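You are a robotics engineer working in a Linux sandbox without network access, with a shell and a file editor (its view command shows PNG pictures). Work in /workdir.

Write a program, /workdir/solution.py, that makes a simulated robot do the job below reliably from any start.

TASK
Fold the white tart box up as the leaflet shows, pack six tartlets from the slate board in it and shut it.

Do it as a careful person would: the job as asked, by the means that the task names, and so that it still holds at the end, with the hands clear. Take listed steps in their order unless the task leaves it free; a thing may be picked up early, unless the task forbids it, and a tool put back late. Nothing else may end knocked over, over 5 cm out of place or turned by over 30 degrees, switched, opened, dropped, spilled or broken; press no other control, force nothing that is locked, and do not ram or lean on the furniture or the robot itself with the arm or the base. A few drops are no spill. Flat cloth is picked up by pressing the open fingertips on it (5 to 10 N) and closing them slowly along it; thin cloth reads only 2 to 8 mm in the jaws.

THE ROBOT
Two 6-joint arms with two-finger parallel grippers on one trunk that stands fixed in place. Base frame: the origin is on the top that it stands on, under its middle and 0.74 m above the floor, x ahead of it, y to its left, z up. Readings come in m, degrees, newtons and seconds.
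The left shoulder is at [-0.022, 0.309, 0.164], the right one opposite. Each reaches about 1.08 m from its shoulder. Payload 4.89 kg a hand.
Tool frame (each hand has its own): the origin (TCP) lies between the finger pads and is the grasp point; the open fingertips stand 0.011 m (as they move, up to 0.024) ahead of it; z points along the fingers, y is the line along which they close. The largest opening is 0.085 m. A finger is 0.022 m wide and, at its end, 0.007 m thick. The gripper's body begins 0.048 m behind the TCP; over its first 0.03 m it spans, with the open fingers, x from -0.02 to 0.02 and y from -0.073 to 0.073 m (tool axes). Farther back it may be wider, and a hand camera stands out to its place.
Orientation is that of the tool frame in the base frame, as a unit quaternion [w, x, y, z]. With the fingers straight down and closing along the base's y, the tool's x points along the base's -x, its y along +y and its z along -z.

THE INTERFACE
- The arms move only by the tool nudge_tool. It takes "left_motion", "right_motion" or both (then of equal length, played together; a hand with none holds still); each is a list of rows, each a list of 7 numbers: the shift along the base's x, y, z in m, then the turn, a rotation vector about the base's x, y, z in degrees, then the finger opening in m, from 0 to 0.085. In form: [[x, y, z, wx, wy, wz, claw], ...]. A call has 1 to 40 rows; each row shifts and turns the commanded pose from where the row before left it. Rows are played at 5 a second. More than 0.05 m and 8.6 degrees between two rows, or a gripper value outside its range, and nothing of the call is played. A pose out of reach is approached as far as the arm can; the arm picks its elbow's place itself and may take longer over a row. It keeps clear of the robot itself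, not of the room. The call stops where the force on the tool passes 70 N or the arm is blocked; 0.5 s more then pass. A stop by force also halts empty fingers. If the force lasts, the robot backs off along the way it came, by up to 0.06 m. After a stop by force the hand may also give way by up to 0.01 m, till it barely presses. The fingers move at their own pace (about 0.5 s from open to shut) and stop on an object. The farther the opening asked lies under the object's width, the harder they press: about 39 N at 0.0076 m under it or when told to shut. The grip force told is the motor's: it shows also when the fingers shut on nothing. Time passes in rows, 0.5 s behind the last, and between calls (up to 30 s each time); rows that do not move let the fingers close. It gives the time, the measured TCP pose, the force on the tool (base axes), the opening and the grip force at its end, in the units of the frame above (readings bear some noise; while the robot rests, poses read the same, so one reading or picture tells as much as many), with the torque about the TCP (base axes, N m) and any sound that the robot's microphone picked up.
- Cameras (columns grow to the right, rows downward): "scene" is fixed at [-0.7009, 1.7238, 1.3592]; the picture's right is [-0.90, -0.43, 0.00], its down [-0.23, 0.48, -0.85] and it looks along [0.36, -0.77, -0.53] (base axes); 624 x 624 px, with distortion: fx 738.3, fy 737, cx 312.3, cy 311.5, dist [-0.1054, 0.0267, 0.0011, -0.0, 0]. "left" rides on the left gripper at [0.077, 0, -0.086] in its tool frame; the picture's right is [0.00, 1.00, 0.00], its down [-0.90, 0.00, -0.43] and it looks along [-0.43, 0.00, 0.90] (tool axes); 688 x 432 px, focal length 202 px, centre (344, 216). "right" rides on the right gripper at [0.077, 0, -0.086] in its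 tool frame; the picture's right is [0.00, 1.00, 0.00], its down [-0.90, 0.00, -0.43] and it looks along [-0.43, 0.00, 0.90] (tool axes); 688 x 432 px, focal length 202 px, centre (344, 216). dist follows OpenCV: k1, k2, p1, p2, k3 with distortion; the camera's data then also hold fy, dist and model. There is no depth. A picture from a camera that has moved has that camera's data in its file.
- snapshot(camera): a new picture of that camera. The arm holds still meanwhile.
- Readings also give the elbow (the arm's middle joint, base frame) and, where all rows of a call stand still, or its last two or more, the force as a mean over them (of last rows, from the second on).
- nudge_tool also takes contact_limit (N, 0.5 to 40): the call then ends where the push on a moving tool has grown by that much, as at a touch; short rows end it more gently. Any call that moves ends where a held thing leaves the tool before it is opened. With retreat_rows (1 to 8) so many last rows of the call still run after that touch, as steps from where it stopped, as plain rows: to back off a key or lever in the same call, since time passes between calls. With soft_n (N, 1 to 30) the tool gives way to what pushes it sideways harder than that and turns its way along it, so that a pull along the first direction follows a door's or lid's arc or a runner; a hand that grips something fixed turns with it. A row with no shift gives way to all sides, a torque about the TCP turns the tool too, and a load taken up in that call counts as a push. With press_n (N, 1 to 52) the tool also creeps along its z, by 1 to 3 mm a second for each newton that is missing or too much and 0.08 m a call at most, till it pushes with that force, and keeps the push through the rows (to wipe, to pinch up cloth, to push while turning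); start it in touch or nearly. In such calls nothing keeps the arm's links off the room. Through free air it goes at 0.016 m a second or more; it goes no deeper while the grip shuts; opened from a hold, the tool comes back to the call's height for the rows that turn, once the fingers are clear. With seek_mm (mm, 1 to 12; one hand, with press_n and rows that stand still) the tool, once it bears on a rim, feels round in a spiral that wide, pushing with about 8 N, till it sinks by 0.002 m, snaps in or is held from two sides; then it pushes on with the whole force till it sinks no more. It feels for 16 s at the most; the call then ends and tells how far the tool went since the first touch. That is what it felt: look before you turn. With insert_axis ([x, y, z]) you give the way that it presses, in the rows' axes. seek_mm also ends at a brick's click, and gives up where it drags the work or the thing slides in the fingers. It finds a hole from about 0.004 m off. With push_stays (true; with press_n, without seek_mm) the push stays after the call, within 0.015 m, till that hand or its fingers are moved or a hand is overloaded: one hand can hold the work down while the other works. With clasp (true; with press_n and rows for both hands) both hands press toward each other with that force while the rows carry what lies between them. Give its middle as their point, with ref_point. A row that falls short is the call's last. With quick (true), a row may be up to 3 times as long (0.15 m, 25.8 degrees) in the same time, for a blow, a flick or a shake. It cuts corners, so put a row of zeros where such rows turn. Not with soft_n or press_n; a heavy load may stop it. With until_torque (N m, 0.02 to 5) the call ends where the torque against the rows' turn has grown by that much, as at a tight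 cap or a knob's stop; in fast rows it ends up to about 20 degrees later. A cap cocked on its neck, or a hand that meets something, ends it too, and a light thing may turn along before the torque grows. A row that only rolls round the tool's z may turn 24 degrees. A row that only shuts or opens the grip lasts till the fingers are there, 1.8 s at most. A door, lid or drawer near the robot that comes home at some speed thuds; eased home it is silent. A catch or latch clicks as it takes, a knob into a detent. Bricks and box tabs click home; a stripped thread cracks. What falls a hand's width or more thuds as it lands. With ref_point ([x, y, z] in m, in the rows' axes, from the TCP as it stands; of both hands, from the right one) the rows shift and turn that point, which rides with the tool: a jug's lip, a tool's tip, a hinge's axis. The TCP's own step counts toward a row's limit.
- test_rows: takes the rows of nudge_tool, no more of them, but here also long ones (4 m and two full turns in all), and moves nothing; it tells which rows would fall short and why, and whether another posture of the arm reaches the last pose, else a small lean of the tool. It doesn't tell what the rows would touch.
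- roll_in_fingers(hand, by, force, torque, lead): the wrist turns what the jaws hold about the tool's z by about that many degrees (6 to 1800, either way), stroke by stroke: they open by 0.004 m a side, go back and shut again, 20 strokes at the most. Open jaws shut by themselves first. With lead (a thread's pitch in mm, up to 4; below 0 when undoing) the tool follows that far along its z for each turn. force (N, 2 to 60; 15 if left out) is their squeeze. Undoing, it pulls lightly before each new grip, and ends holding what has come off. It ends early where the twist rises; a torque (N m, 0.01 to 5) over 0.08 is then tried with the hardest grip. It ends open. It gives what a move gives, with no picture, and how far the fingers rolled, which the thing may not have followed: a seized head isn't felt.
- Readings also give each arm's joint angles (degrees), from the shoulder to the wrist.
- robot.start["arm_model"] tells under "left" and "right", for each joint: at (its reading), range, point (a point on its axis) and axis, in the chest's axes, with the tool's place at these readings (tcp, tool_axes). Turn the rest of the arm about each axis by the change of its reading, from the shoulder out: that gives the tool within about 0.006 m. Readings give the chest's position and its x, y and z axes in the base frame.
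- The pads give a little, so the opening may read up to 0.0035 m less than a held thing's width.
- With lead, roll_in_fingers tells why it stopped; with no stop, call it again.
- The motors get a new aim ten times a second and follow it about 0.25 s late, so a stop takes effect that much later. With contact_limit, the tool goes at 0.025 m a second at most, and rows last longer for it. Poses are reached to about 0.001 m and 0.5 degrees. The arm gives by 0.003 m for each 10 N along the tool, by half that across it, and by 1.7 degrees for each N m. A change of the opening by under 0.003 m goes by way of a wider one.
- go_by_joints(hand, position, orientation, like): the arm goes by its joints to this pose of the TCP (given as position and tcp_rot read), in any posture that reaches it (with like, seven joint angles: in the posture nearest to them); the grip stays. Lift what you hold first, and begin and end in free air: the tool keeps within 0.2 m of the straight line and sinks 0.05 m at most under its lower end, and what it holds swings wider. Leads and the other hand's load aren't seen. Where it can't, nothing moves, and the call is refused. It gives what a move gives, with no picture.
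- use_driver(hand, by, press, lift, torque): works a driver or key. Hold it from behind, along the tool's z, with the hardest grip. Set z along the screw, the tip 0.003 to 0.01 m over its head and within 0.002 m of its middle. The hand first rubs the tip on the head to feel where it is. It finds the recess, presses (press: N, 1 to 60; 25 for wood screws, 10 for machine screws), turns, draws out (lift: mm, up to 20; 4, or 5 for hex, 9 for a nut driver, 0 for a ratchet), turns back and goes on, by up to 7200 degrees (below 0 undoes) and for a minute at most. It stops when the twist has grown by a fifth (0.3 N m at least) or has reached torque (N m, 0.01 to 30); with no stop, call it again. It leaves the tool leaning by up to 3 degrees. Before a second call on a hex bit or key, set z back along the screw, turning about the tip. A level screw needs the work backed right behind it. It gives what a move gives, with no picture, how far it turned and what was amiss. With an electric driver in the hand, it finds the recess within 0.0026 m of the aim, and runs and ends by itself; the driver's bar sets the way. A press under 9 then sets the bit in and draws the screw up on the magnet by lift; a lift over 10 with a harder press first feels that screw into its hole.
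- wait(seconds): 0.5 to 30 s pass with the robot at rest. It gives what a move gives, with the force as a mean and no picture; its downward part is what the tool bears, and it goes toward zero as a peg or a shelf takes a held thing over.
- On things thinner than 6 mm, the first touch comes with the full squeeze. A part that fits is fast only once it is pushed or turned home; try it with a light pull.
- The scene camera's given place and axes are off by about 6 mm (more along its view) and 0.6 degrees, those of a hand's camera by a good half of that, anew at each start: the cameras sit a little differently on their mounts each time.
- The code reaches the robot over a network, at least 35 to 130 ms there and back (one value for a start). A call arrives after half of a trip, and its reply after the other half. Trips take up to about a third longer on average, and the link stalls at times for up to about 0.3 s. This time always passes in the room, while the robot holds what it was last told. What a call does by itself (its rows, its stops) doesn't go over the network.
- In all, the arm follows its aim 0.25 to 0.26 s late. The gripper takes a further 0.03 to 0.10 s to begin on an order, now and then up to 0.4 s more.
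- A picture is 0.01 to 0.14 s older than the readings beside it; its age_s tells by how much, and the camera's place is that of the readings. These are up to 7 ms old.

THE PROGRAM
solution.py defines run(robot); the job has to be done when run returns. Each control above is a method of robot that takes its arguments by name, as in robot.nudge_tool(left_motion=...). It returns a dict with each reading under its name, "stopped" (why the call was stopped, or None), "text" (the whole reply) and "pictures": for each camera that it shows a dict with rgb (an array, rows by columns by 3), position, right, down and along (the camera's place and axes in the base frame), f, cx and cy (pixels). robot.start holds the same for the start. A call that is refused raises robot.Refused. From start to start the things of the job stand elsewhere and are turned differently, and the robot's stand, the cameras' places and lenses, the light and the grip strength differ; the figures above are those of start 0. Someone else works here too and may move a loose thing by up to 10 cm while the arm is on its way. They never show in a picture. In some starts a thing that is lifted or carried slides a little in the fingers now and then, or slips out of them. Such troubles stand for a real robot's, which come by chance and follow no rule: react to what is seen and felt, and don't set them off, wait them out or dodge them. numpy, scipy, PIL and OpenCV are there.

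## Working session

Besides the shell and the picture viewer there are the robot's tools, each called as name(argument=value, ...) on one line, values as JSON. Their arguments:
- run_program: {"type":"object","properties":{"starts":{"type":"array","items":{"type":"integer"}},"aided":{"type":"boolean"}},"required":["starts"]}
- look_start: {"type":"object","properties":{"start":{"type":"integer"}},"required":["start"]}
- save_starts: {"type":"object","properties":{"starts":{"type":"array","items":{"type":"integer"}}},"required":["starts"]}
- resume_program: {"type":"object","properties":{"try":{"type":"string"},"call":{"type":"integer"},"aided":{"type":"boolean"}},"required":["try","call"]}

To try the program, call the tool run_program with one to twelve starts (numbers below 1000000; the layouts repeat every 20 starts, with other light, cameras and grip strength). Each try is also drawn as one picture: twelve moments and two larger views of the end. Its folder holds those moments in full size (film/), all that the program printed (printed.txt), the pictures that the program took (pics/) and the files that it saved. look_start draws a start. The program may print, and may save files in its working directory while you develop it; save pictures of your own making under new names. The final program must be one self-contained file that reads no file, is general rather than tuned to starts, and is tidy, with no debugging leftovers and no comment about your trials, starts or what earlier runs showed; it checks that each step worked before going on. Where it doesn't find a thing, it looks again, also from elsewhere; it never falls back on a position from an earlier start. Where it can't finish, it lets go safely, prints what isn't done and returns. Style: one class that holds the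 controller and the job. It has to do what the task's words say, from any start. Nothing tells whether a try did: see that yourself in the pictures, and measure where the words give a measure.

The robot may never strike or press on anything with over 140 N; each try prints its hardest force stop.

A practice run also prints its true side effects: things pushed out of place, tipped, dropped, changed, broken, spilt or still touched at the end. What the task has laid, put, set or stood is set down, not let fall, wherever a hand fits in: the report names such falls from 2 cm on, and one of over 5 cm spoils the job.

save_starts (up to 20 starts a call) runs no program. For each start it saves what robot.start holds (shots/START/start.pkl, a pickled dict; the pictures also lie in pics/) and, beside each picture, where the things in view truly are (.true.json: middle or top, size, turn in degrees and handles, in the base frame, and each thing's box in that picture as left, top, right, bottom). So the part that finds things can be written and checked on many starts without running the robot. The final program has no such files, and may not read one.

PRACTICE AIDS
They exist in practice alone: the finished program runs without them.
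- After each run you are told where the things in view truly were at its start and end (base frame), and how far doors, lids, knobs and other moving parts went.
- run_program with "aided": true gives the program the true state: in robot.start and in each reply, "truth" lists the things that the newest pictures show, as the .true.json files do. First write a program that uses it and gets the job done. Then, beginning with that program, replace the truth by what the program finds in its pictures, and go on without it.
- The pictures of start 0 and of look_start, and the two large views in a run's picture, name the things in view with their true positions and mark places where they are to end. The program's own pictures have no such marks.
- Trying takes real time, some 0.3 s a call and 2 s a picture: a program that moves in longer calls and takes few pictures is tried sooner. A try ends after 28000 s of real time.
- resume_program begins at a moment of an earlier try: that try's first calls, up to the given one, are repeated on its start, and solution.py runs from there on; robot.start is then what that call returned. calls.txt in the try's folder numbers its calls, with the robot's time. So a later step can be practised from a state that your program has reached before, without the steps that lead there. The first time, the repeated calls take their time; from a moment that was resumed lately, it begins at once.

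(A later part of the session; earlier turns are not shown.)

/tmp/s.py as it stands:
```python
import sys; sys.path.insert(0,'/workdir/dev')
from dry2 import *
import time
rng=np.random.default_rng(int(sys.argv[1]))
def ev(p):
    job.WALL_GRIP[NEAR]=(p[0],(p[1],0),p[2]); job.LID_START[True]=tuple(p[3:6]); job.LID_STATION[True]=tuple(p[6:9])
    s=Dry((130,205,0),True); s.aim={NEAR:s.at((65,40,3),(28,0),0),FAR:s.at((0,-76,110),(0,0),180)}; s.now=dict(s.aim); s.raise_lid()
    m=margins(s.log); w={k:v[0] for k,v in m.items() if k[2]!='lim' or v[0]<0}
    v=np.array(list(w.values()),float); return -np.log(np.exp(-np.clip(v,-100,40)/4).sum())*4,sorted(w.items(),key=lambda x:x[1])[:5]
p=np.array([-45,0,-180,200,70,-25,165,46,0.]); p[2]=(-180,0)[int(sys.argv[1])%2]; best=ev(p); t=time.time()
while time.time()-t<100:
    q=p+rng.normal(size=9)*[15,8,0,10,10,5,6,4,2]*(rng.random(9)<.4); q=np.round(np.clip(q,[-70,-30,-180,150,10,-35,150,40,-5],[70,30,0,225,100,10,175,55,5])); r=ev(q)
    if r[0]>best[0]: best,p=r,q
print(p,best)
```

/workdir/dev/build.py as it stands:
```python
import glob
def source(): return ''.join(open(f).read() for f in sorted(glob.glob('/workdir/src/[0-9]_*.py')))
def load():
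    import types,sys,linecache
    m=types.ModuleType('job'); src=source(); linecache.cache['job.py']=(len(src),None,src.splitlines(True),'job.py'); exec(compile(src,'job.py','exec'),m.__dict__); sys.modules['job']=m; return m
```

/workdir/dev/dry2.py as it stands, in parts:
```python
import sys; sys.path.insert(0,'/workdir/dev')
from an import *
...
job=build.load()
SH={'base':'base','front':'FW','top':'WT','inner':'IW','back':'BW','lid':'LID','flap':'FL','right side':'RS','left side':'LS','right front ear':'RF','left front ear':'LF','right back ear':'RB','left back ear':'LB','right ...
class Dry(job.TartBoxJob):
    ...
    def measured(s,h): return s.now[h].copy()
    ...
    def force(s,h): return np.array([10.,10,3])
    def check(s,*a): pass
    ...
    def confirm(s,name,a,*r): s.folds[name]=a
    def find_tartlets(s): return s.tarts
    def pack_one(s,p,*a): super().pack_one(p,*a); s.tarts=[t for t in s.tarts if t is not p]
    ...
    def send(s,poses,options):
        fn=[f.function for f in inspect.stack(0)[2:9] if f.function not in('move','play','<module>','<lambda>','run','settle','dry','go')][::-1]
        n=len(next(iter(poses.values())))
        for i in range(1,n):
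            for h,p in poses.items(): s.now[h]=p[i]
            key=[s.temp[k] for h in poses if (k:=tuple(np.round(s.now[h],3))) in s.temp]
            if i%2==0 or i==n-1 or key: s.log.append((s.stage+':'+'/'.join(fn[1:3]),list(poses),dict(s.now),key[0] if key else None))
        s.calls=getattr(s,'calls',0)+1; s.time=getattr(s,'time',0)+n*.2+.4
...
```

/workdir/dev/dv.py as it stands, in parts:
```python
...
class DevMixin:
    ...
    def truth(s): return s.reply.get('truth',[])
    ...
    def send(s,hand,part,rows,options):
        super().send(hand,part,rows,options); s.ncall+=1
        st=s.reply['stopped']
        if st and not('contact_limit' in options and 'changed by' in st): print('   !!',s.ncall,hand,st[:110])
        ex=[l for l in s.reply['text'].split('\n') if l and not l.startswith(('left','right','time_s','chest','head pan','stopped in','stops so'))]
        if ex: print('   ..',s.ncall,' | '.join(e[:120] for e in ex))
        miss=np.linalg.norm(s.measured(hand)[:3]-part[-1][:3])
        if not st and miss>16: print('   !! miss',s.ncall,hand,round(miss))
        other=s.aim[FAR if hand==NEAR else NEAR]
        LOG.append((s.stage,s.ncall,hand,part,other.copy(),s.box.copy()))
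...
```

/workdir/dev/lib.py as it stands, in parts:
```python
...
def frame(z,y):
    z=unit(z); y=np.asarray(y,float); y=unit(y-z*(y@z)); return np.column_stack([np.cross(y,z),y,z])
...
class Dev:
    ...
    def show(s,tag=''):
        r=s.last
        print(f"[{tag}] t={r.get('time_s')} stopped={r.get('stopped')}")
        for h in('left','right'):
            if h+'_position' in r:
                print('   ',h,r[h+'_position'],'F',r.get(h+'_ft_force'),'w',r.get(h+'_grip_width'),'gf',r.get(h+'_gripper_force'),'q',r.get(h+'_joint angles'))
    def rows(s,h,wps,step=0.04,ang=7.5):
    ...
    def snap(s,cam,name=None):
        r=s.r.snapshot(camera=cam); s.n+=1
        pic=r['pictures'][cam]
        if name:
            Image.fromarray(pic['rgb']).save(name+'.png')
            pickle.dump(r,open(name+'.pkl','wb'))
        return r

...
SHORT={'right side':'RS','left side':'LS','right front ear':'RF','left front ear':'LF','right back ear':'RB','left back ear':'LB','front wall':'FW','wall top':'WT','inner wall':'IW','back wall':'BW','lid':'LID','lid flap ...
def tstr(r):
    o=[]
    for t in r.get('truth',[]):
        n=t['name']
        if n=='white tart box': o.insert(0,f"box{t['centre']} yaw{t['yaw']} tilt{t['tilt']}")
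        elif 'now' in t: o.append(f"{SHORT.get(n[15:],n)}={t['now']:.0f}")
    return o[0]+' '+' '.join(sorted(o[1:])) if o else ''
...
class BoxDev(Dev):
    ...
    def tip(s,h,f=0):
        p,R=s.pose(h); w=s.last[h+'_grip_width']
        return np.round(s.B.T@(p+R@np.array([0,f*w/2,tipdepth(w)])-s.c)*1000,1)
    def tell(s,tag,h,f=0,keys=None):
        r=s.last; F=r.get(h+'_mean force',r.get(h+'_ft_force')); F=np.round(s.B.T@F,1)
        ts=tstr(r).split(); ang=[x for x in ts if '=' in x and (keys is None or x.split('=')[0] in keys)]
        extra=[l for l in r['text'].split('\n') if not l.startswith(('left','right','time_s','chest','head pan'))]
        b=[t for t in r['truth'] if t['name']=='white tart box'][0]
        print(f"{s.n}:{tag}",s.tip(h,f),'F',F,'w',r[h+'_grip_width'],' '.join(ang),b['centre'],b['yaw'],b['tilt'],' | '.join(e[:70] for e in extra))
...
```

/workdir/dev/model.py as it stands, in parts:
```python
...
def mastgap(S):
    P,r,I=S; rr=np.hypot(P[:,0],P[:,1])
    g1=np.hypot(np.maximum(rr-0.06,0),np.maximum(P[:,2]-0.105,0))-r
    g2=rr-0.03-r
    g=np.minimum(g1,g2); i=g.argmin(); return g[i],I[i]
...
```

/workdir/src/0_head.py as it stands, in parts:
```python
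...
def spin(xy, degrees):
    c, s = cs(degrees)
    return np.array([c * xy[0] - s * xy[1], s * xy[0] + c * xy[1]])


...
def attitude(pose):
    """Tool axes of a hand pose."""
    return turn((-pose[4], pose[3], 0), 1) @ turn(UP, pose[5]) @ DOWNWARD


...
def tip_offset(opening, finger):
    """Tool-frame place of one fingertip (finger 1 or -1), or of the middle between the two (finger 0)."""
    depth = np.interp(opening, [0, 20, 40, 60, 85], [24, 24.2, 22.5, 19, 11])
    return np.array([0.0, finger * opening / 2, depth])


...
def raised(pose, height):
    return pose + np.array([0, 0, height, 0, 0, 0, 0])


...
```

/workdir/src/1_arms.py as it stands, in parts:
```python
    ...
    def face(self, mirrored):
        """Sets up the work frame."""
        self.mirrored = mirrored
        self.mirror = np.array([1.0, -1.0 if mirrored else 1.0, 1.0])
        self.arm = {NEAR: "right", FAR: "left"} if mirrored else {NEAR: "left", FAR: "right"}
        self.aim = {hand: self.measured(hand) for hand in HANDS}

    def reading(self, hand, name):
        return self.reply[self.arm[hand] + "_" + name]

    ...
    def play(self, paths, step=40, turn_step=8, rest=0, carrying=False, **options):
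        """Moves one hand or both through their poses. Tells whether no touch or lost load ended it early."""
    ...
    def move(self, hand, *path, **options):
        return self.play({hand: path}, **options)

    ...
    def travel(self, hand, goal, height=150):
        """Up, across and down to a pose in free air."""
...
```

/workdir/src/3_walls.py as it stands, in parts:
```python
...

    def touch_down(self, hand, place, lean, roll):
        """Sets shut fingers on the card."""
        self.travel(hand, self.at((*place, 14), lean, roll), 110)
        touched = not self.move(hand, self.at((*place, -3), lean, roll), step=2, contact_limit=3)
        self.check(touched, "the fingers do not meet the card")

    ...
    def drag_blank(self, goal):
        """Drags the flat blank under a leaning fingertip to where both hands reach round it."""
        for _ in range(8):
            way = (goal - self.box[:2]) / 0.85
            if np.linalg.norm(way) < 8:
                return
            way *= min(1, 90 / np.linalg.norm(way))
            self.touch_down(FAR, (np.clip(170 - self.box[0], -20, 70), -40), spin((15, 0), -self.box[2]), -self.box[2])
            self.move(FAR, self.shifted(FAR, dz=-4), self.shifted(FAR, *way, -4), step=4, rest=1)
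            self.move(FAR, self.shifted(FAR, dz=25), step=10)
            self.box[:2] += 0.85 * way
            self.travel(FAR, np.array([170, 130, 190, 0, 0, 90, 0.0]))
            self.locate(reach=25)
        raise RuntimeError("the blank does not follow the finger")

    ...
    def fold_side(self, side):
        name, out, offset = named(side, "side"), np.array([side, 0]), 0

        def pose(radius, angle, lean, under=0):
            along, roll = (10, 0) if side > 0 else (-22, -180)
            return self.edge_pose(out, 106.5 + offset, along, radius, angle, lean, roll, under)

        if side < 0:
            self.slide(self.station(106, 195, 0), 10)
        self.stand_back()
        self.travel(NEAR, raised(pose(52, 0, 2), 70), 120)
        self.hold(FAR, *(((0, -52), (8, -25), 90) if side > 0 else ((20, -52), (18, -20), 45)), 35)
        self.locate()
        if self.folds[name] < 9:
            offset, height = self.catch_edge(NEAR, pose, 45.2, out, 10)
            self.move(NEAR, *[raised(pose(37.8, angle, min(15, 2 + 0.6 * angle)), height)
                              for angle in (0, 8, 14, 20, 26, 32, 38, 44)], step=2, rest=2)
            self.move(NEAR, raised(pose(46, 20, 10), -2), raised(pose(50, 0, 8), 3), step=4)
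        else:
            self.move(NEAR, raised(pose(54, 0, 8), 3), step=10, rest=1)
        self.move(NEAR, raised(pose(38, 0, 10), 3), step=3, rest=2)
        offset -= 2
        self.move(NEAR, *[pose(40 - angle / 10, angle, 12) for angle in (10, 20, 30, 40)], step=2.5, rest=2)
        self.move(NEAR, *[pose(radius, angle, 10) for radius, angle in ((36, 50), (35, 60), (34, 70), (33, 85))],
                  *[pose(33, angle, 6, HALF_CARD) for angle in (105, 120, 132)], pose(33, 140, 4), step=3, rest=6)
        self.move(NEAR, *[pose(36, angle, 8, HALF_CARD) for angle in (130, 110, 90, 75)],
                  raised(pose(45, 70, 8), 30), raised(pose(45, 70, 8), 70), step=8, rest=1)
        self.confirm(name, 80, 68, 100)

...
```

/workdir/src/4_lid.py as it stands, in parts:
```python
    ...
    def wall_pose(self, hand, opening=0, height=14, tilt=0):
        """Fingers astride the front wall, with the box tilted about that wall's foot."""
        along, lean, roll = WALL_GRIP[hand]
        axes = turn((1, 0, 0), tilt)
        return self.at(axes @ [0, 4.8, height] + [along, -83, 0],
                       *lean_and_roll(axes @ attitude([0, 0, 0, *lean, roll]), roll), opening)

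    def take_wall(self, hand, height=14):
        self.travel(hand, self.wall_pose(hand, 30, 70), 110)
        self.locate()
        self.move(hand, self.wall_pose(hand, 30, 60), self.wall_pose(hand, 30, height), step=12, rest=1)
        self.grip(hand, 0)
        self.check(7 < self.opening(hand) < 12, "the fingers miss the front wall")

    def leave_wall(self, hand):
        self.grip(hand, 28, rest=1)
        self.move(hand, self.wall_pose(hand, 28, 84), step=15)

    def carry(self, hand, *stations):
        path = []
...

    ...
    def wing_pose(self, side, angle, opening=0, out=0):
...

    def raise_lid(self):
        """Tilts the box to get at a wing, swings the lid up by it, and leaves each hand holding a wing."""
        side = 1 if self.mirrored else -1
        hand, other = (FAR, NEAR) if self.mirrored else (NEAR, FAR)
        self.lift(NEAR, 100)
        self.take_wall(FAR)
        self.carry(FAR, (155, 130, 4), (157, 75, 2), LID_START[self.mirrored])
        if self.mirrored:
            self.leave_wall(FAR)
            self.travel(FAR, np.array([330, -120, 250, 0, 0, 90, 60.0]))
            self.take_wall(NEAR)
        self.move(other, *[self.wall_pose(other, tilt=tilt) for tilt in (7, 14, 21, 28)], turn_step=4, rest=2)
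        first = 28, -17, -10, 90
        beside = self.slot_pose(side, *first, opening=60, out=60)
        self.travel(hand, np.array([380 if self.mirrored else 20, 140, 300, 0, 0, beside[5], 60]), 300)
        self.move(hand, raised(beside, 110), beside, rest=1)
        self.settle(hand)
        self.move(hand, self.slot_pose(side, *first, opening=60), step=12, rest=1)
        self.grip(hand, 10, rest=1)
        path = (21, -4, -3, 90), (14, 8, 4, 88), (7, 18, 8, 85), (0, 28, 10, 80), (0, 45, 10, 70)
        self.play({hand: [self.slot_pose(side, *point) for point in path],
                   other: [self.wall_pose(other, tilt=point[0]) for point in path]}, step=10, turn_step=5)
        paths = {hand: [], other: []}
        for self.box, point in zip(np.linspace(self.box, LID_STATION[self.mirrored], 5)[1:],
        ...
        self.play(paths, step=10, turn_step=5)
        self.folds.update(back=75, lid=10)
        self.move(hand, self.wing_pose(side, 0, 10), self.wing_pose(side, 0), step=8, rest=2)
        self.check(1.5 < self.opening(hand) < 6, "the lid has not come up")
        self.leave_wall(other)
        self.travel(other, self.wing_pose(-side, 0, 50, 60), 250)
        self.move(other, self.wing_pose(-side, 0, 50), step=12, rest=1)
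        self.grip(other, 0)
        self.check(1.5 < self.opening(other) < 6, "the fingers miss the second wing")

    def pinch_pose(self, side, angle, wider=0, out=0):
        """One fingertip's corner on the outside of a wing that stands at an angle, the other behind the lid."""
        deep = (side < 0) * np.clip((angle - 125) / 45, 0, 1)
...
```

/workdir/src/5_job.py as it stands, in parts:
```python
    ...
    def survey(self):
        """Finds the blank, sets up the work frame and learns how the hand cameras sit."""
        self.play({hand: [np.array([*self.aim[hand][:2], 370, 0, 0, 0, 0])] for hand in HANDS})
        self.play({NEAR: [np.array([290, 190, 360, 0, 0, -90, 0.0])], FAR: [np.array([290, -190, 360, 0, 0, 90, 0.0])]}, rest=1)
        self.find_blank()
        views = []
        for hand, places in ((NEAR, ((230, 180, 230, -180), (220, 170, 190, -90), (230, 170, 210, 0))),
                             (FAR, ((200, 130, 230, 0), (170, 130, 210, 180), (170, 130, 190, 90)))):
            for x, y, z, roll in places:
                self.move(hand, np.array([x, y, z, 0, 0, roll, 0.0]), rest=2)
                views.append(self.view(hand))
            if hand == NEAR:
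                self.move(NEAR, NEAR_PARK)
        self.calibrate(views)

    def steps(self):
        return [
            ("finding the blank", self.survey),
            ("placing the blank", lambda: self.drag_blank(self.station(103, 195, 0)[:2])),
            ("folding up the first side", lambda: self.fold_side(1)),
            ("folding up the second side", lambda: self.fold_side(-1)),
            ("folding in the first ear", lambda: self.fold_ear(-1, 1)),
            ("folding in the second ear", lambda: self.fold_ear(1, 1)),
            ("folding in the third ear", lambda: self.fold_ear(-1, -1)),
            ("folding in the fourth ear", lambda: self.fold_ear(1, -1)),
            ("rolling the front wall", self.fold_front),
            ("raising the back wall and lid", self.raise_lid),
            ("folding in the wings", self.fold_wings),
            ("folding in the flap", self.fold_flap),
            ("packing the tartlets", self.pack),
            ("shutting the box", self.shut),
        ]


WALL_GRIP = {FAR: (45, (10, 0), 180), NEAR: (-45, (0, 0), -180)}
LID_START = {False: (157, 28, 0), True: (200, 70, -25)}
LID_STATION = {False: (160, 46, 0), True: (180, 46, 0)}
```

View /tmp/a.png

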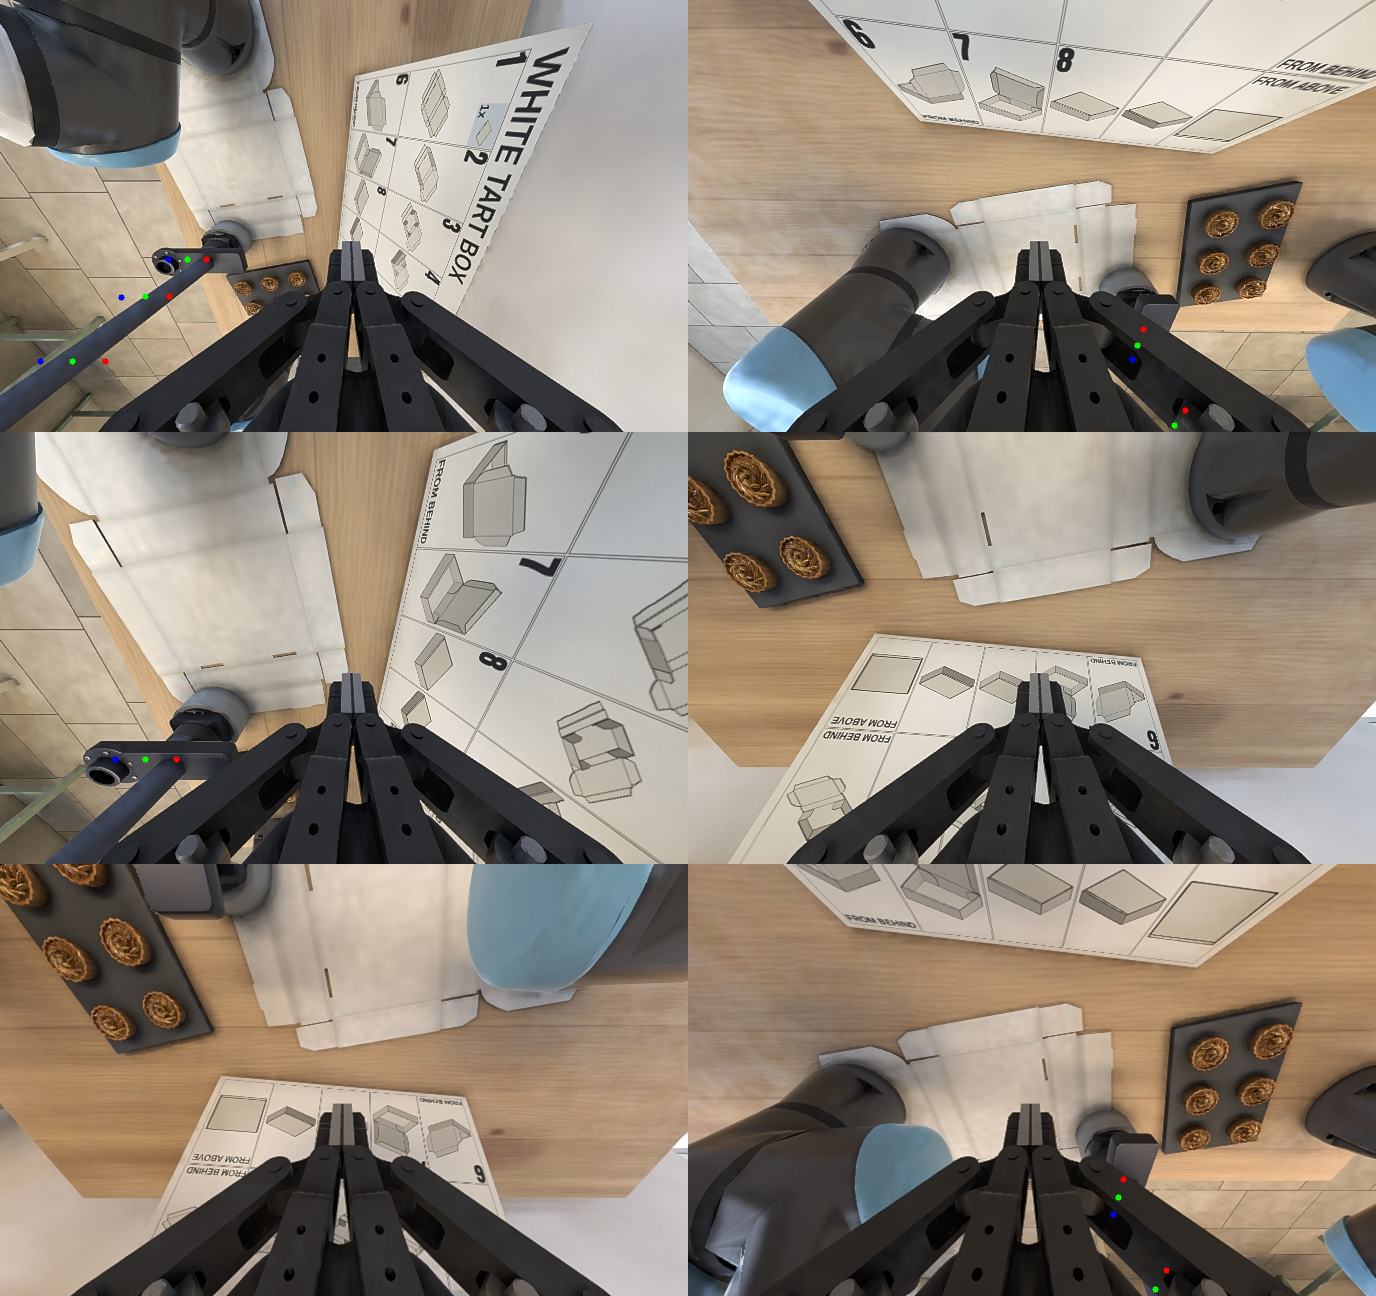

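```bash
cd /workdir; python - <<'E'
s=open('dev/model.py').read()
s=s.replace("    g2=rr-0.03-r","    g2=np.hypot(P[:,0]+0.24*np.maximum(P[:,2]-0.1,0),P[:,1])-0.028-r")
open('dev/model.py','w').write(s)
s=open('/tmp/s.py').read().replace("[-45,0,-180,200,70,-25,165,46,0.]","[-60,0,-180,215,55,-21,165,46,0.]").replace("175,55,5]","168,55,3]").replace("150,40,-5]","150,40,-3]")
open('/tmp/s.py','w').write(s)
E
python /tmp/s.py 0 & python /tmp/s.py 1; wait
```

```text
[-49.  -6.   0. 225.  60. -21. 167.  40.  -2.] (np.float64(-10.01220142808294), [((':raise_lid', 'near', 'mast'), -7), ((':raise_lid', 'far', 'NF'), -4), ((':raise_lid/leave_wall', 'near', 'mast'), -3), ((':raise_lid', 'near', 'armcard'), -1), ((':raise_lid/take_wall', 'near', 'mast'), 9)])
[ -68.   -7. -180.  225.   26.  -22.  168.   43.    3.] (np.float64(-1.4969279538112232), [((':raise_lid', 'far', 'NF'), 4), ((':raise_lid', 'near', 'mast'), 5), ((':raise_lid', 'near', 'armcard'), 5), ((':raise_lid/leave_wall', 'near', 'mast'), 5), ((':raise_lid/take_wall', 'far', 'leaf'), 11)])
```

```bash
cd /workdir; python - <<'E'
s=open('src/4_lid.py').read()
a=s.index("        self.carry(FAR, (155, 130, 4)"); b=s.index("        self.move(other, *[self.wall_pose(other, tilt=tilt)")
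s=s[:a]+'''        self.carry(FAR, (155, 130, 4), (157, 75, 2))
        if self.mirrored:
            self.leave_wall(FAR)
            self.travel(FAR, np.array([330, -120, 250, 0, 0, 90, 60.0]))
            self.take_wall(NEAR)
        self.carry(other, LID_START[self.mirrored])
'''+s[b:]
open('src/4_lid.py','w').write(s)
s=open('/tmp/s.py').read().replace("[-60,0,-180,215,55,-21,165,46,0.]","[-68,-7,-180,220,60,-20,166,45,2.]").replace("p[2]=(-180,0)[int(sys.argv[1])%2];","").replace("    v=np.array(list(w","    w['slate']=int(p[4]+spin((106,-83),p[5])[1]+58)*2\n    v=np.array(list(w").replace("225,100,10","230,100,10")
open('/tmp/s.py','w').write(s)
E
python /tmp/s.py 0 & python /tmp/s.py 1; wait
```

```text
[ -51.   -8. -180.  210.   57.  -18.  168.   40.    0.] (np.float64(-5.996040819909899), [((':raise_lid', 'near', 'armcard'), -1), ((':raise_lid', 'near', 'mast'), 1), ((':raise_lid', 'far', 'NF'), 1), ((':raise_lid/take_wall', 'near', 'mast'), 3), ((':raise_lid/carry', 'near', 'mast'), 3)])
[ -60.   -4. -180.  230.   62.  -22.  168.   42.   -3.] (np.float64(-5.040289469641554), [((':raise_lid', 'far', 'NF'), -1), ((':raise_lid', 'near', 'armcard'), 1), ((':raise_lid/take_wall', 'near', 'mast'), 3), ((':raise_lid/carry', 'near', 'mast'), 6), ('slate', 6)])
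```

```bash
cd /workdir; python - <<'E'
s=open('src/5_job.py').read()
s=s.replace("NEAR: (-45, (0, 0), -180)","NEAR: (-58, (-6, 0), -180)").replace("True: (200, 70, -25)","True: (226, 62, -21)").replace("True: (180, 46, 0)","True: (167, 42, -2)")
a=s.index("        views = []"); b=s.index("    def steps")
s=s[:a]+'''        self.play({NEAR: [NEAR_PARK], FAR: [np.array([170, 130, 250, 0, 0, 90, 0.0])]}, rest=1)
        self.locate(reach=25)

    def learn_cameras(self):
        """Looks at the flat blank from three sides with each hand, to learn how the cameras sit."""
        views = []
        for hand, places in ((FAR, ((150, 120, 190, 90), (150, 140, 220, 0), (110, 130, 220, 180))),
                             (NEAR, ((200, 150, 200, -90), (110, 140, 220, -180), (150, 150, 220, 0)))):
            if hand == NEAR:
                self.travel(FAR, np.array([200, -120, 220, 0, 0, 90, 0.0]))
            for x, y, z, roll in places:
                self.move(hand, np.array([x, y, z, 0, 0, roll, 0.0]), rest=2)
                views.append(self.view(hand))
        self.calibrate(views)
        self.travel(NEAR, np.array([240, 190, 200, 0, 0, 0, 0.0]))

'''+s[b:]
s=s.replace('''            ("folding up the first side"''','''            ("measuring the blank", self.learn_cameras),
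            ("folding up the first side"''').replace(", sets up the work frame and learns how the hand cameras sit."," and sets up the work frame.")
open('src/5_job.py','w').write(s)
s=open('dev/dry2.py').read().replace("    def find_tartlets","    def view(s,h): pass\n    def calibrate(s,v): pass\n    def find_tartlets")
open('dev/dry2.py','w').write(s)
E
cat > dev/harness.py <<'E'
import sys; sys.path.insert(0,'/workdir/dev')
import build,pickle,inspect,traceback,time,numpy as np
from lib import SHORT
job=build.load(); NEAR,FAR=job.NEAR,job.FAR; spin=job.spin
SH={'FW':'front','WT':'top','IW':'inner','BW':'back','LID':'lid','FL':'flap','RS':'right side','LS':'left side','RF':'right front ear','LF':'left front ear','RB':'right back ear','LB':'left back ear','RW':'right wing','LW':'left wing'}
PIV={'RS':(106.5,0),'LS':(-106.5,0),'FW':(0,-81.5),'BW':(0,81.5)}
def r1(x): return np.round(x,1).tolist()
class Logged(job.TartBoxJob):
    """Logs every call against the truth."""
    def __init__(s,robot):
        super().__init__(robot); s.n=0; s.out=open('calls.log','w',buffering=1); s.truth=robot.start.get('truth',[]); s.shots=[]; s.last={}; s.tbox=None; s.marks={}
    def say(s,*a): print(*a,file=s.out)
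    def parts(s):
        o={}
        for t in s.truth:
            if 'now' in t:
                k=SHORT.get(t['name'][15:],t['name'])
                if s.mirrored and k in('RS','LS','RF','LF','RB','LB','LW','RW'): k={'R':'L','L':'R'}[k[0]]+k[1]
                o[k]=t
        return o
    def truebox(s):
        b=[t for t in s.truth if t['name']=='white tart box']
        if not b: return None
        b=b[0]; c=np.array(b['centre'][:2])*1000*s.mirror[:2]; yaw=(360-b['yaw'])%360-180 if s.mirrored else b['yaw']
        P=s.parts(); A=[(0,0)];Bq=[c]
        for k,v in PIV.items():
            if k in P: A.append(v);Bq.append(np.array(P[k]['pivot'][:2])*1000*s.mirror[:2])
        A=np.array([spin(a,yaw) for a in A]);Bq=np.array(Bq); a=A-A.mean(0);q=Bq-Bq.mean(0)
        d=np.degrees((a[:,0]*q[:,1]-a[:,1]*q[:,0]).sum()/((a*a).sum()+50**2)); s.tilt=b['tilt']
        return np.array([*(Bq.mean(0)-spin(A.mean(0),d)),yaw+d])
    def changes(s):
        out=[]
        for k,t in s.parts().items():
            if abs(t['now']-s.last.get(k,0))>=1.5: out.append(f"{k}={t['now']:.0f}"); s.last[k]=t['now']
        b=s.truebox()
        if b is not None and (s.tbox is None or np.abs(b-s.tbox).max()>0.9): out.append(f'box{r1(b)}'+(f't{s.tilt}' if s.tilt else '')); s.tbox=b
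        return ' '.join(out)
    def where(s):
        fr=[f for f in inspect.stack(0) if f.filename=='job.py' and f.function not in('move','play','<lambda>','send','<listcomp>','run','work')]
        return '<'.join(f.function for f in fr[:2])+(f':{fr[0].lineno}' if fr else '')
    def send(s,poses,options):
        h0=len(s.heard); super().send(poses,options); s.n+=1; s.truth=s.reply.get('truth',[]); txt=''
        for h,part in poses.items():
            p=s.measured(h); tip=p[:3]+job.attitude(p)@job.tip_offset(p[6],0); miss=np.linalg.norm(p[:3]-part[-1][:3])
            txt+=f" {h[0]}{np.round([*spin(tip[:2]-s.box[:2],-s.box[2]),tip[2]]).astype(int).tolist()} F{np.round(s.force(h)).astype(int).tolist()} w{p[6]:.1f}"+(f' miss{miss:.0f}' if miss>4 else '')
        st=s.reply['stopped']; ex=[l[:150] for l in s.reply['text'].split('\n') if l and not l.startswith(('left','right','time_s','chest','head pan','stopped in','stops so'))]
        s.say(s.n,s.where(),txt.replace(', ',','),s.changes(),('!! '+st[17:90]) if st else '',*ex)
    def shot(s,hand,kind):
        r=s.robot.snapshot(camera=s.arm[hand]); s.n+=1; s.truth=r.get('truth',[]); pic=r['pictures'][s.arm[hand]]
        s.shots.append(dict(n=s.n,kind=kind,where=s.where(),hand=hand,arm=s.arm[hand],mirrored=s.mirrored,cam={k:v for k,v in pic.items() if k!='rgb'},box=s.box.copy(),folds=dict(s.folds),tbox=s.truebox(),tilt=getattr(s,'tilt',0),
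            tfolds={SH[k]:t['now'] for k,t in s.parts().items()},tarts=s.truetarts(),poses={h:s.measured(h) for h in(NEAR,FAR)},joints={h:s.reading(h,'joint angles') for h in(NEAR,FAR)}))
        return r
    def truetarts(s): return [np.array(t['centre'])*1000*s.mirror for t in s.truth if t['name']=='tartlet']
    def mark(s,name):
        pickle.dump({k:getattr(s,k) for k in s.KEEP if hasattr(s,k)},open(f'state_{s.n}.pkl','wb')); s.say(f'== {name} (from call {s.n}, {s.reply["time_s"]} s)')
    KEEP=('aim','box','folds','mounts','mirrored','n','last')
    def restore(s,path):
        d=pickle.load(open(path,'rb')); s.face(d['mirrored']); s.__dict__.update(d)
    def go(s,first=0,last=99):
        t0=time.time(); name=None
        try:
            for i,(name,step) in enumerate(s.steps()):
                if first<=i<=last: s.mark(f'{i} {name}'); step()
            print('done',end=' ')
        except Exception as e:
            s.say(traceback.format_exc()); print('FAILED',name,repr(e),'call',s.n,end=' ')
        pickle.dump(s.shots,open('shots.pkl','wb')); print(round(time.time()-t0),'s real')
class Aided(Logged):
    def view(s,hand): s.shot(hand,'calibrate')
    def calibrate(s,views): s.box=s.truebox()
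    def find_blank(s):
        for h in(NEAR,FAR): s.shot(h,'find')
        b=[x['tbox'] for x in s.shots if x['tbox'] is not None]; s.face(b[0][1]<0)
    def locate(s,reach=0,kind='locate'):
        for h in(NEAR,FAR): s.shot(h,kind)
        b=[x['tbox'] for x in s.shots[-2:] if x['tbox'] is not None]
        if b: s.say('   locate',r1(np.mean(b,0)),'was',r1(s.box)); s.box=np.mean(b,0)
    def confirm(s,name,expected,low,high):
        s.folds[name]=expected; s.locate(kind='confirm '+name); a=[x['tfolds'][name] for x in s.shots[-2:] if name in x['tfolds']]
        if a: s.folds[name]=a[0]; s.check(low<=a[0]<=high,f'{name} {a[0]}')
    def find_tartlets(s):
        s.shot(FAR,'tartlets'); return [t[:2] for t in s.truetarts() if t[1]<s.box[1]-90]
E
cat > solution.py <<'E'
import sys; sys.path.insert(0,'/workdir/dev')
from harness import *
def run(robot): Aided(robot).go()
E
cat > /tmp/d.py <<'E'
import sys; sys.path.insert(0,'/workdir/dev')
from dry2 import *
go((66,167,-11),False,limit=1); go((33,199,12),True,limit=1)
for b,m in(((54,173,10),0),((188,133,9),0),((157,199,-21),0),((198,152,-32),1),((221,149,12),1)): go(b,bool(m),1,4,1)
E
python /tmp/d.py
```

```text
  3: near leaf -1 [273, 172, 27, 8, -2, -11, 0]
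  10:carry far leaf 0 [206, -50, 38, 10, 0, 180, 0]
  10: far leaf -6 [206, -68, 35, 10, -28, 182, 0]
  10:leave_wall/grip far leaf -1 [209, -32, 38, 10, 0, 180, 28]
  12: far leaf -2 [211, 162, 189, -15, -84, 171, 0]
(66, 167, -11) False 288 calls 727 s
  10: far ik -999 [475, 174, 199, 84, -32, -110, 60]
  10: near armcard 0 [104, -34, 38, -6, 0, -182, 0]
  12: near own -16 [93, 183, 147, -50, 16, -173, 0]
  14: near own -11 [92, 179, 148, -50, 16, -173, 9]
(33, 199, 12) True 295 calls 745 s
(54, 173, 10) False 51 calls 130 s
(188, 133, 9) False 57 calls 145 s
  3:hold/touch_down far mast -18 [84, 136, 36, -1, -26, 69, 0]
  3:hold far mast -18 [84, 136, 26, -1, -26, 69, 0]
  4:slide/stand_back far mast -15 [84, 136, 54, -1, -26, 69, 0]
(157, 199, -21) False 51 calls 132 s
  1: far NF 0 [86, 170, 48, 15, 0, 0, 0]
  1:travel far NF -16 [86, 170, 116, 15, 0, 0, 0]
  3:hold/touch_down far mast -18 [85, 141, 36, -6, -25, 58, 0]
  3:hold far mast -18 [85, 141, 26, -6, -25, 58, 0]
  4:slide/stand_back far mast -15 [85, 141, 54, -6, -25, 58, 0]
(198, 152, -32) True 57 calls 148 s
(221, 149, 12) True 57 calls 146 s
```

```bash
cd /workdir; python - <<'E'
s=open('src/3_walls.py').read()
s=s.replace("(np.clip(170 - self.box[0], -20, 70), -40), spin((15, 0), -self.box[2]), -self.box[2])","*self.unturned((np.clip(170 - self.box[0], 10, 70), -45), (15, 0), 0))")
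s=s.replace("*(((0, -52), (8, -25), 90) if side > 0","*(self.unturned((0, -52), (8, -25), 90) if side > 0")
s=s.replace("    def touch_down(",'''    def unturned(self, place, lean, roll):
        """Place, lean and roll that are given along the work frame's axes, in the box frame."""
        return spin(place, -self.box[2]), spin(lean, -self.box[2]), roll - self.box[2]

    def touch_down(''')
open('src/3_walls.py','w').write(s)
s=open('src/4_lid.py').read().replace("opening=60, out=60)","opening=60, out=46)").replace("raised(beside, 110)","raised(beside, 80)")
s=s.replace('''"the fingers miss the second wing")
''','''"the fingers miss the second wing")
        self.box = np.array(LID_STATION[False], float)
        self.play({FAR: [self.wing_pose(1, 0)], NEAR: [self.wing_pose(-1, 0)]}, step=2, turn_step=0.5, rest=1)
''')
open('src/4_lid.py','w').write(s)
s=open('src/5_job.py').read().replace("(226, 62, -21)","(221, 61, -21)")
open('src/5_job.py','w').write(s)
E
python /tmp/d.py
```

```text
  3: near leaf -1 [273, 172, 27, 8, -2, -11, 0]
  10:carry far leaf 0 [206, -50, 38, 10, 0, 180, 0]
  10: far leaf -6 [206, -68, 35, 10, -28, 182, 0]
  10:leave_wall/grip far leaf -1 [209, -32, 38, 10, 0, 180, 28]
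  12: far leaf -2 [211, 162, 189, -15, -84, 171, 0]
(66, 167, -11) False 289 calls 727 s
  10: near mast 0 [130, -7, 36, -16, -24, -202, 0]
  10: near armcard 0 [104, -34, 38, -6, 0, -182, 0]
(33, 199, 12) True 296 calls 746 s
(54, 173, 10) False 51 calls 130 s
(188, 133, 9) False 57 calls 145 s
(157, 199, -21) False 51 calls 132 s
  3: near NF -11 [198, 155, 46, 3, -2, -32, 0]
(198, 152, -32) True 57 calls 148 s
(221, 149, 12) True 57 calls 147 s
```

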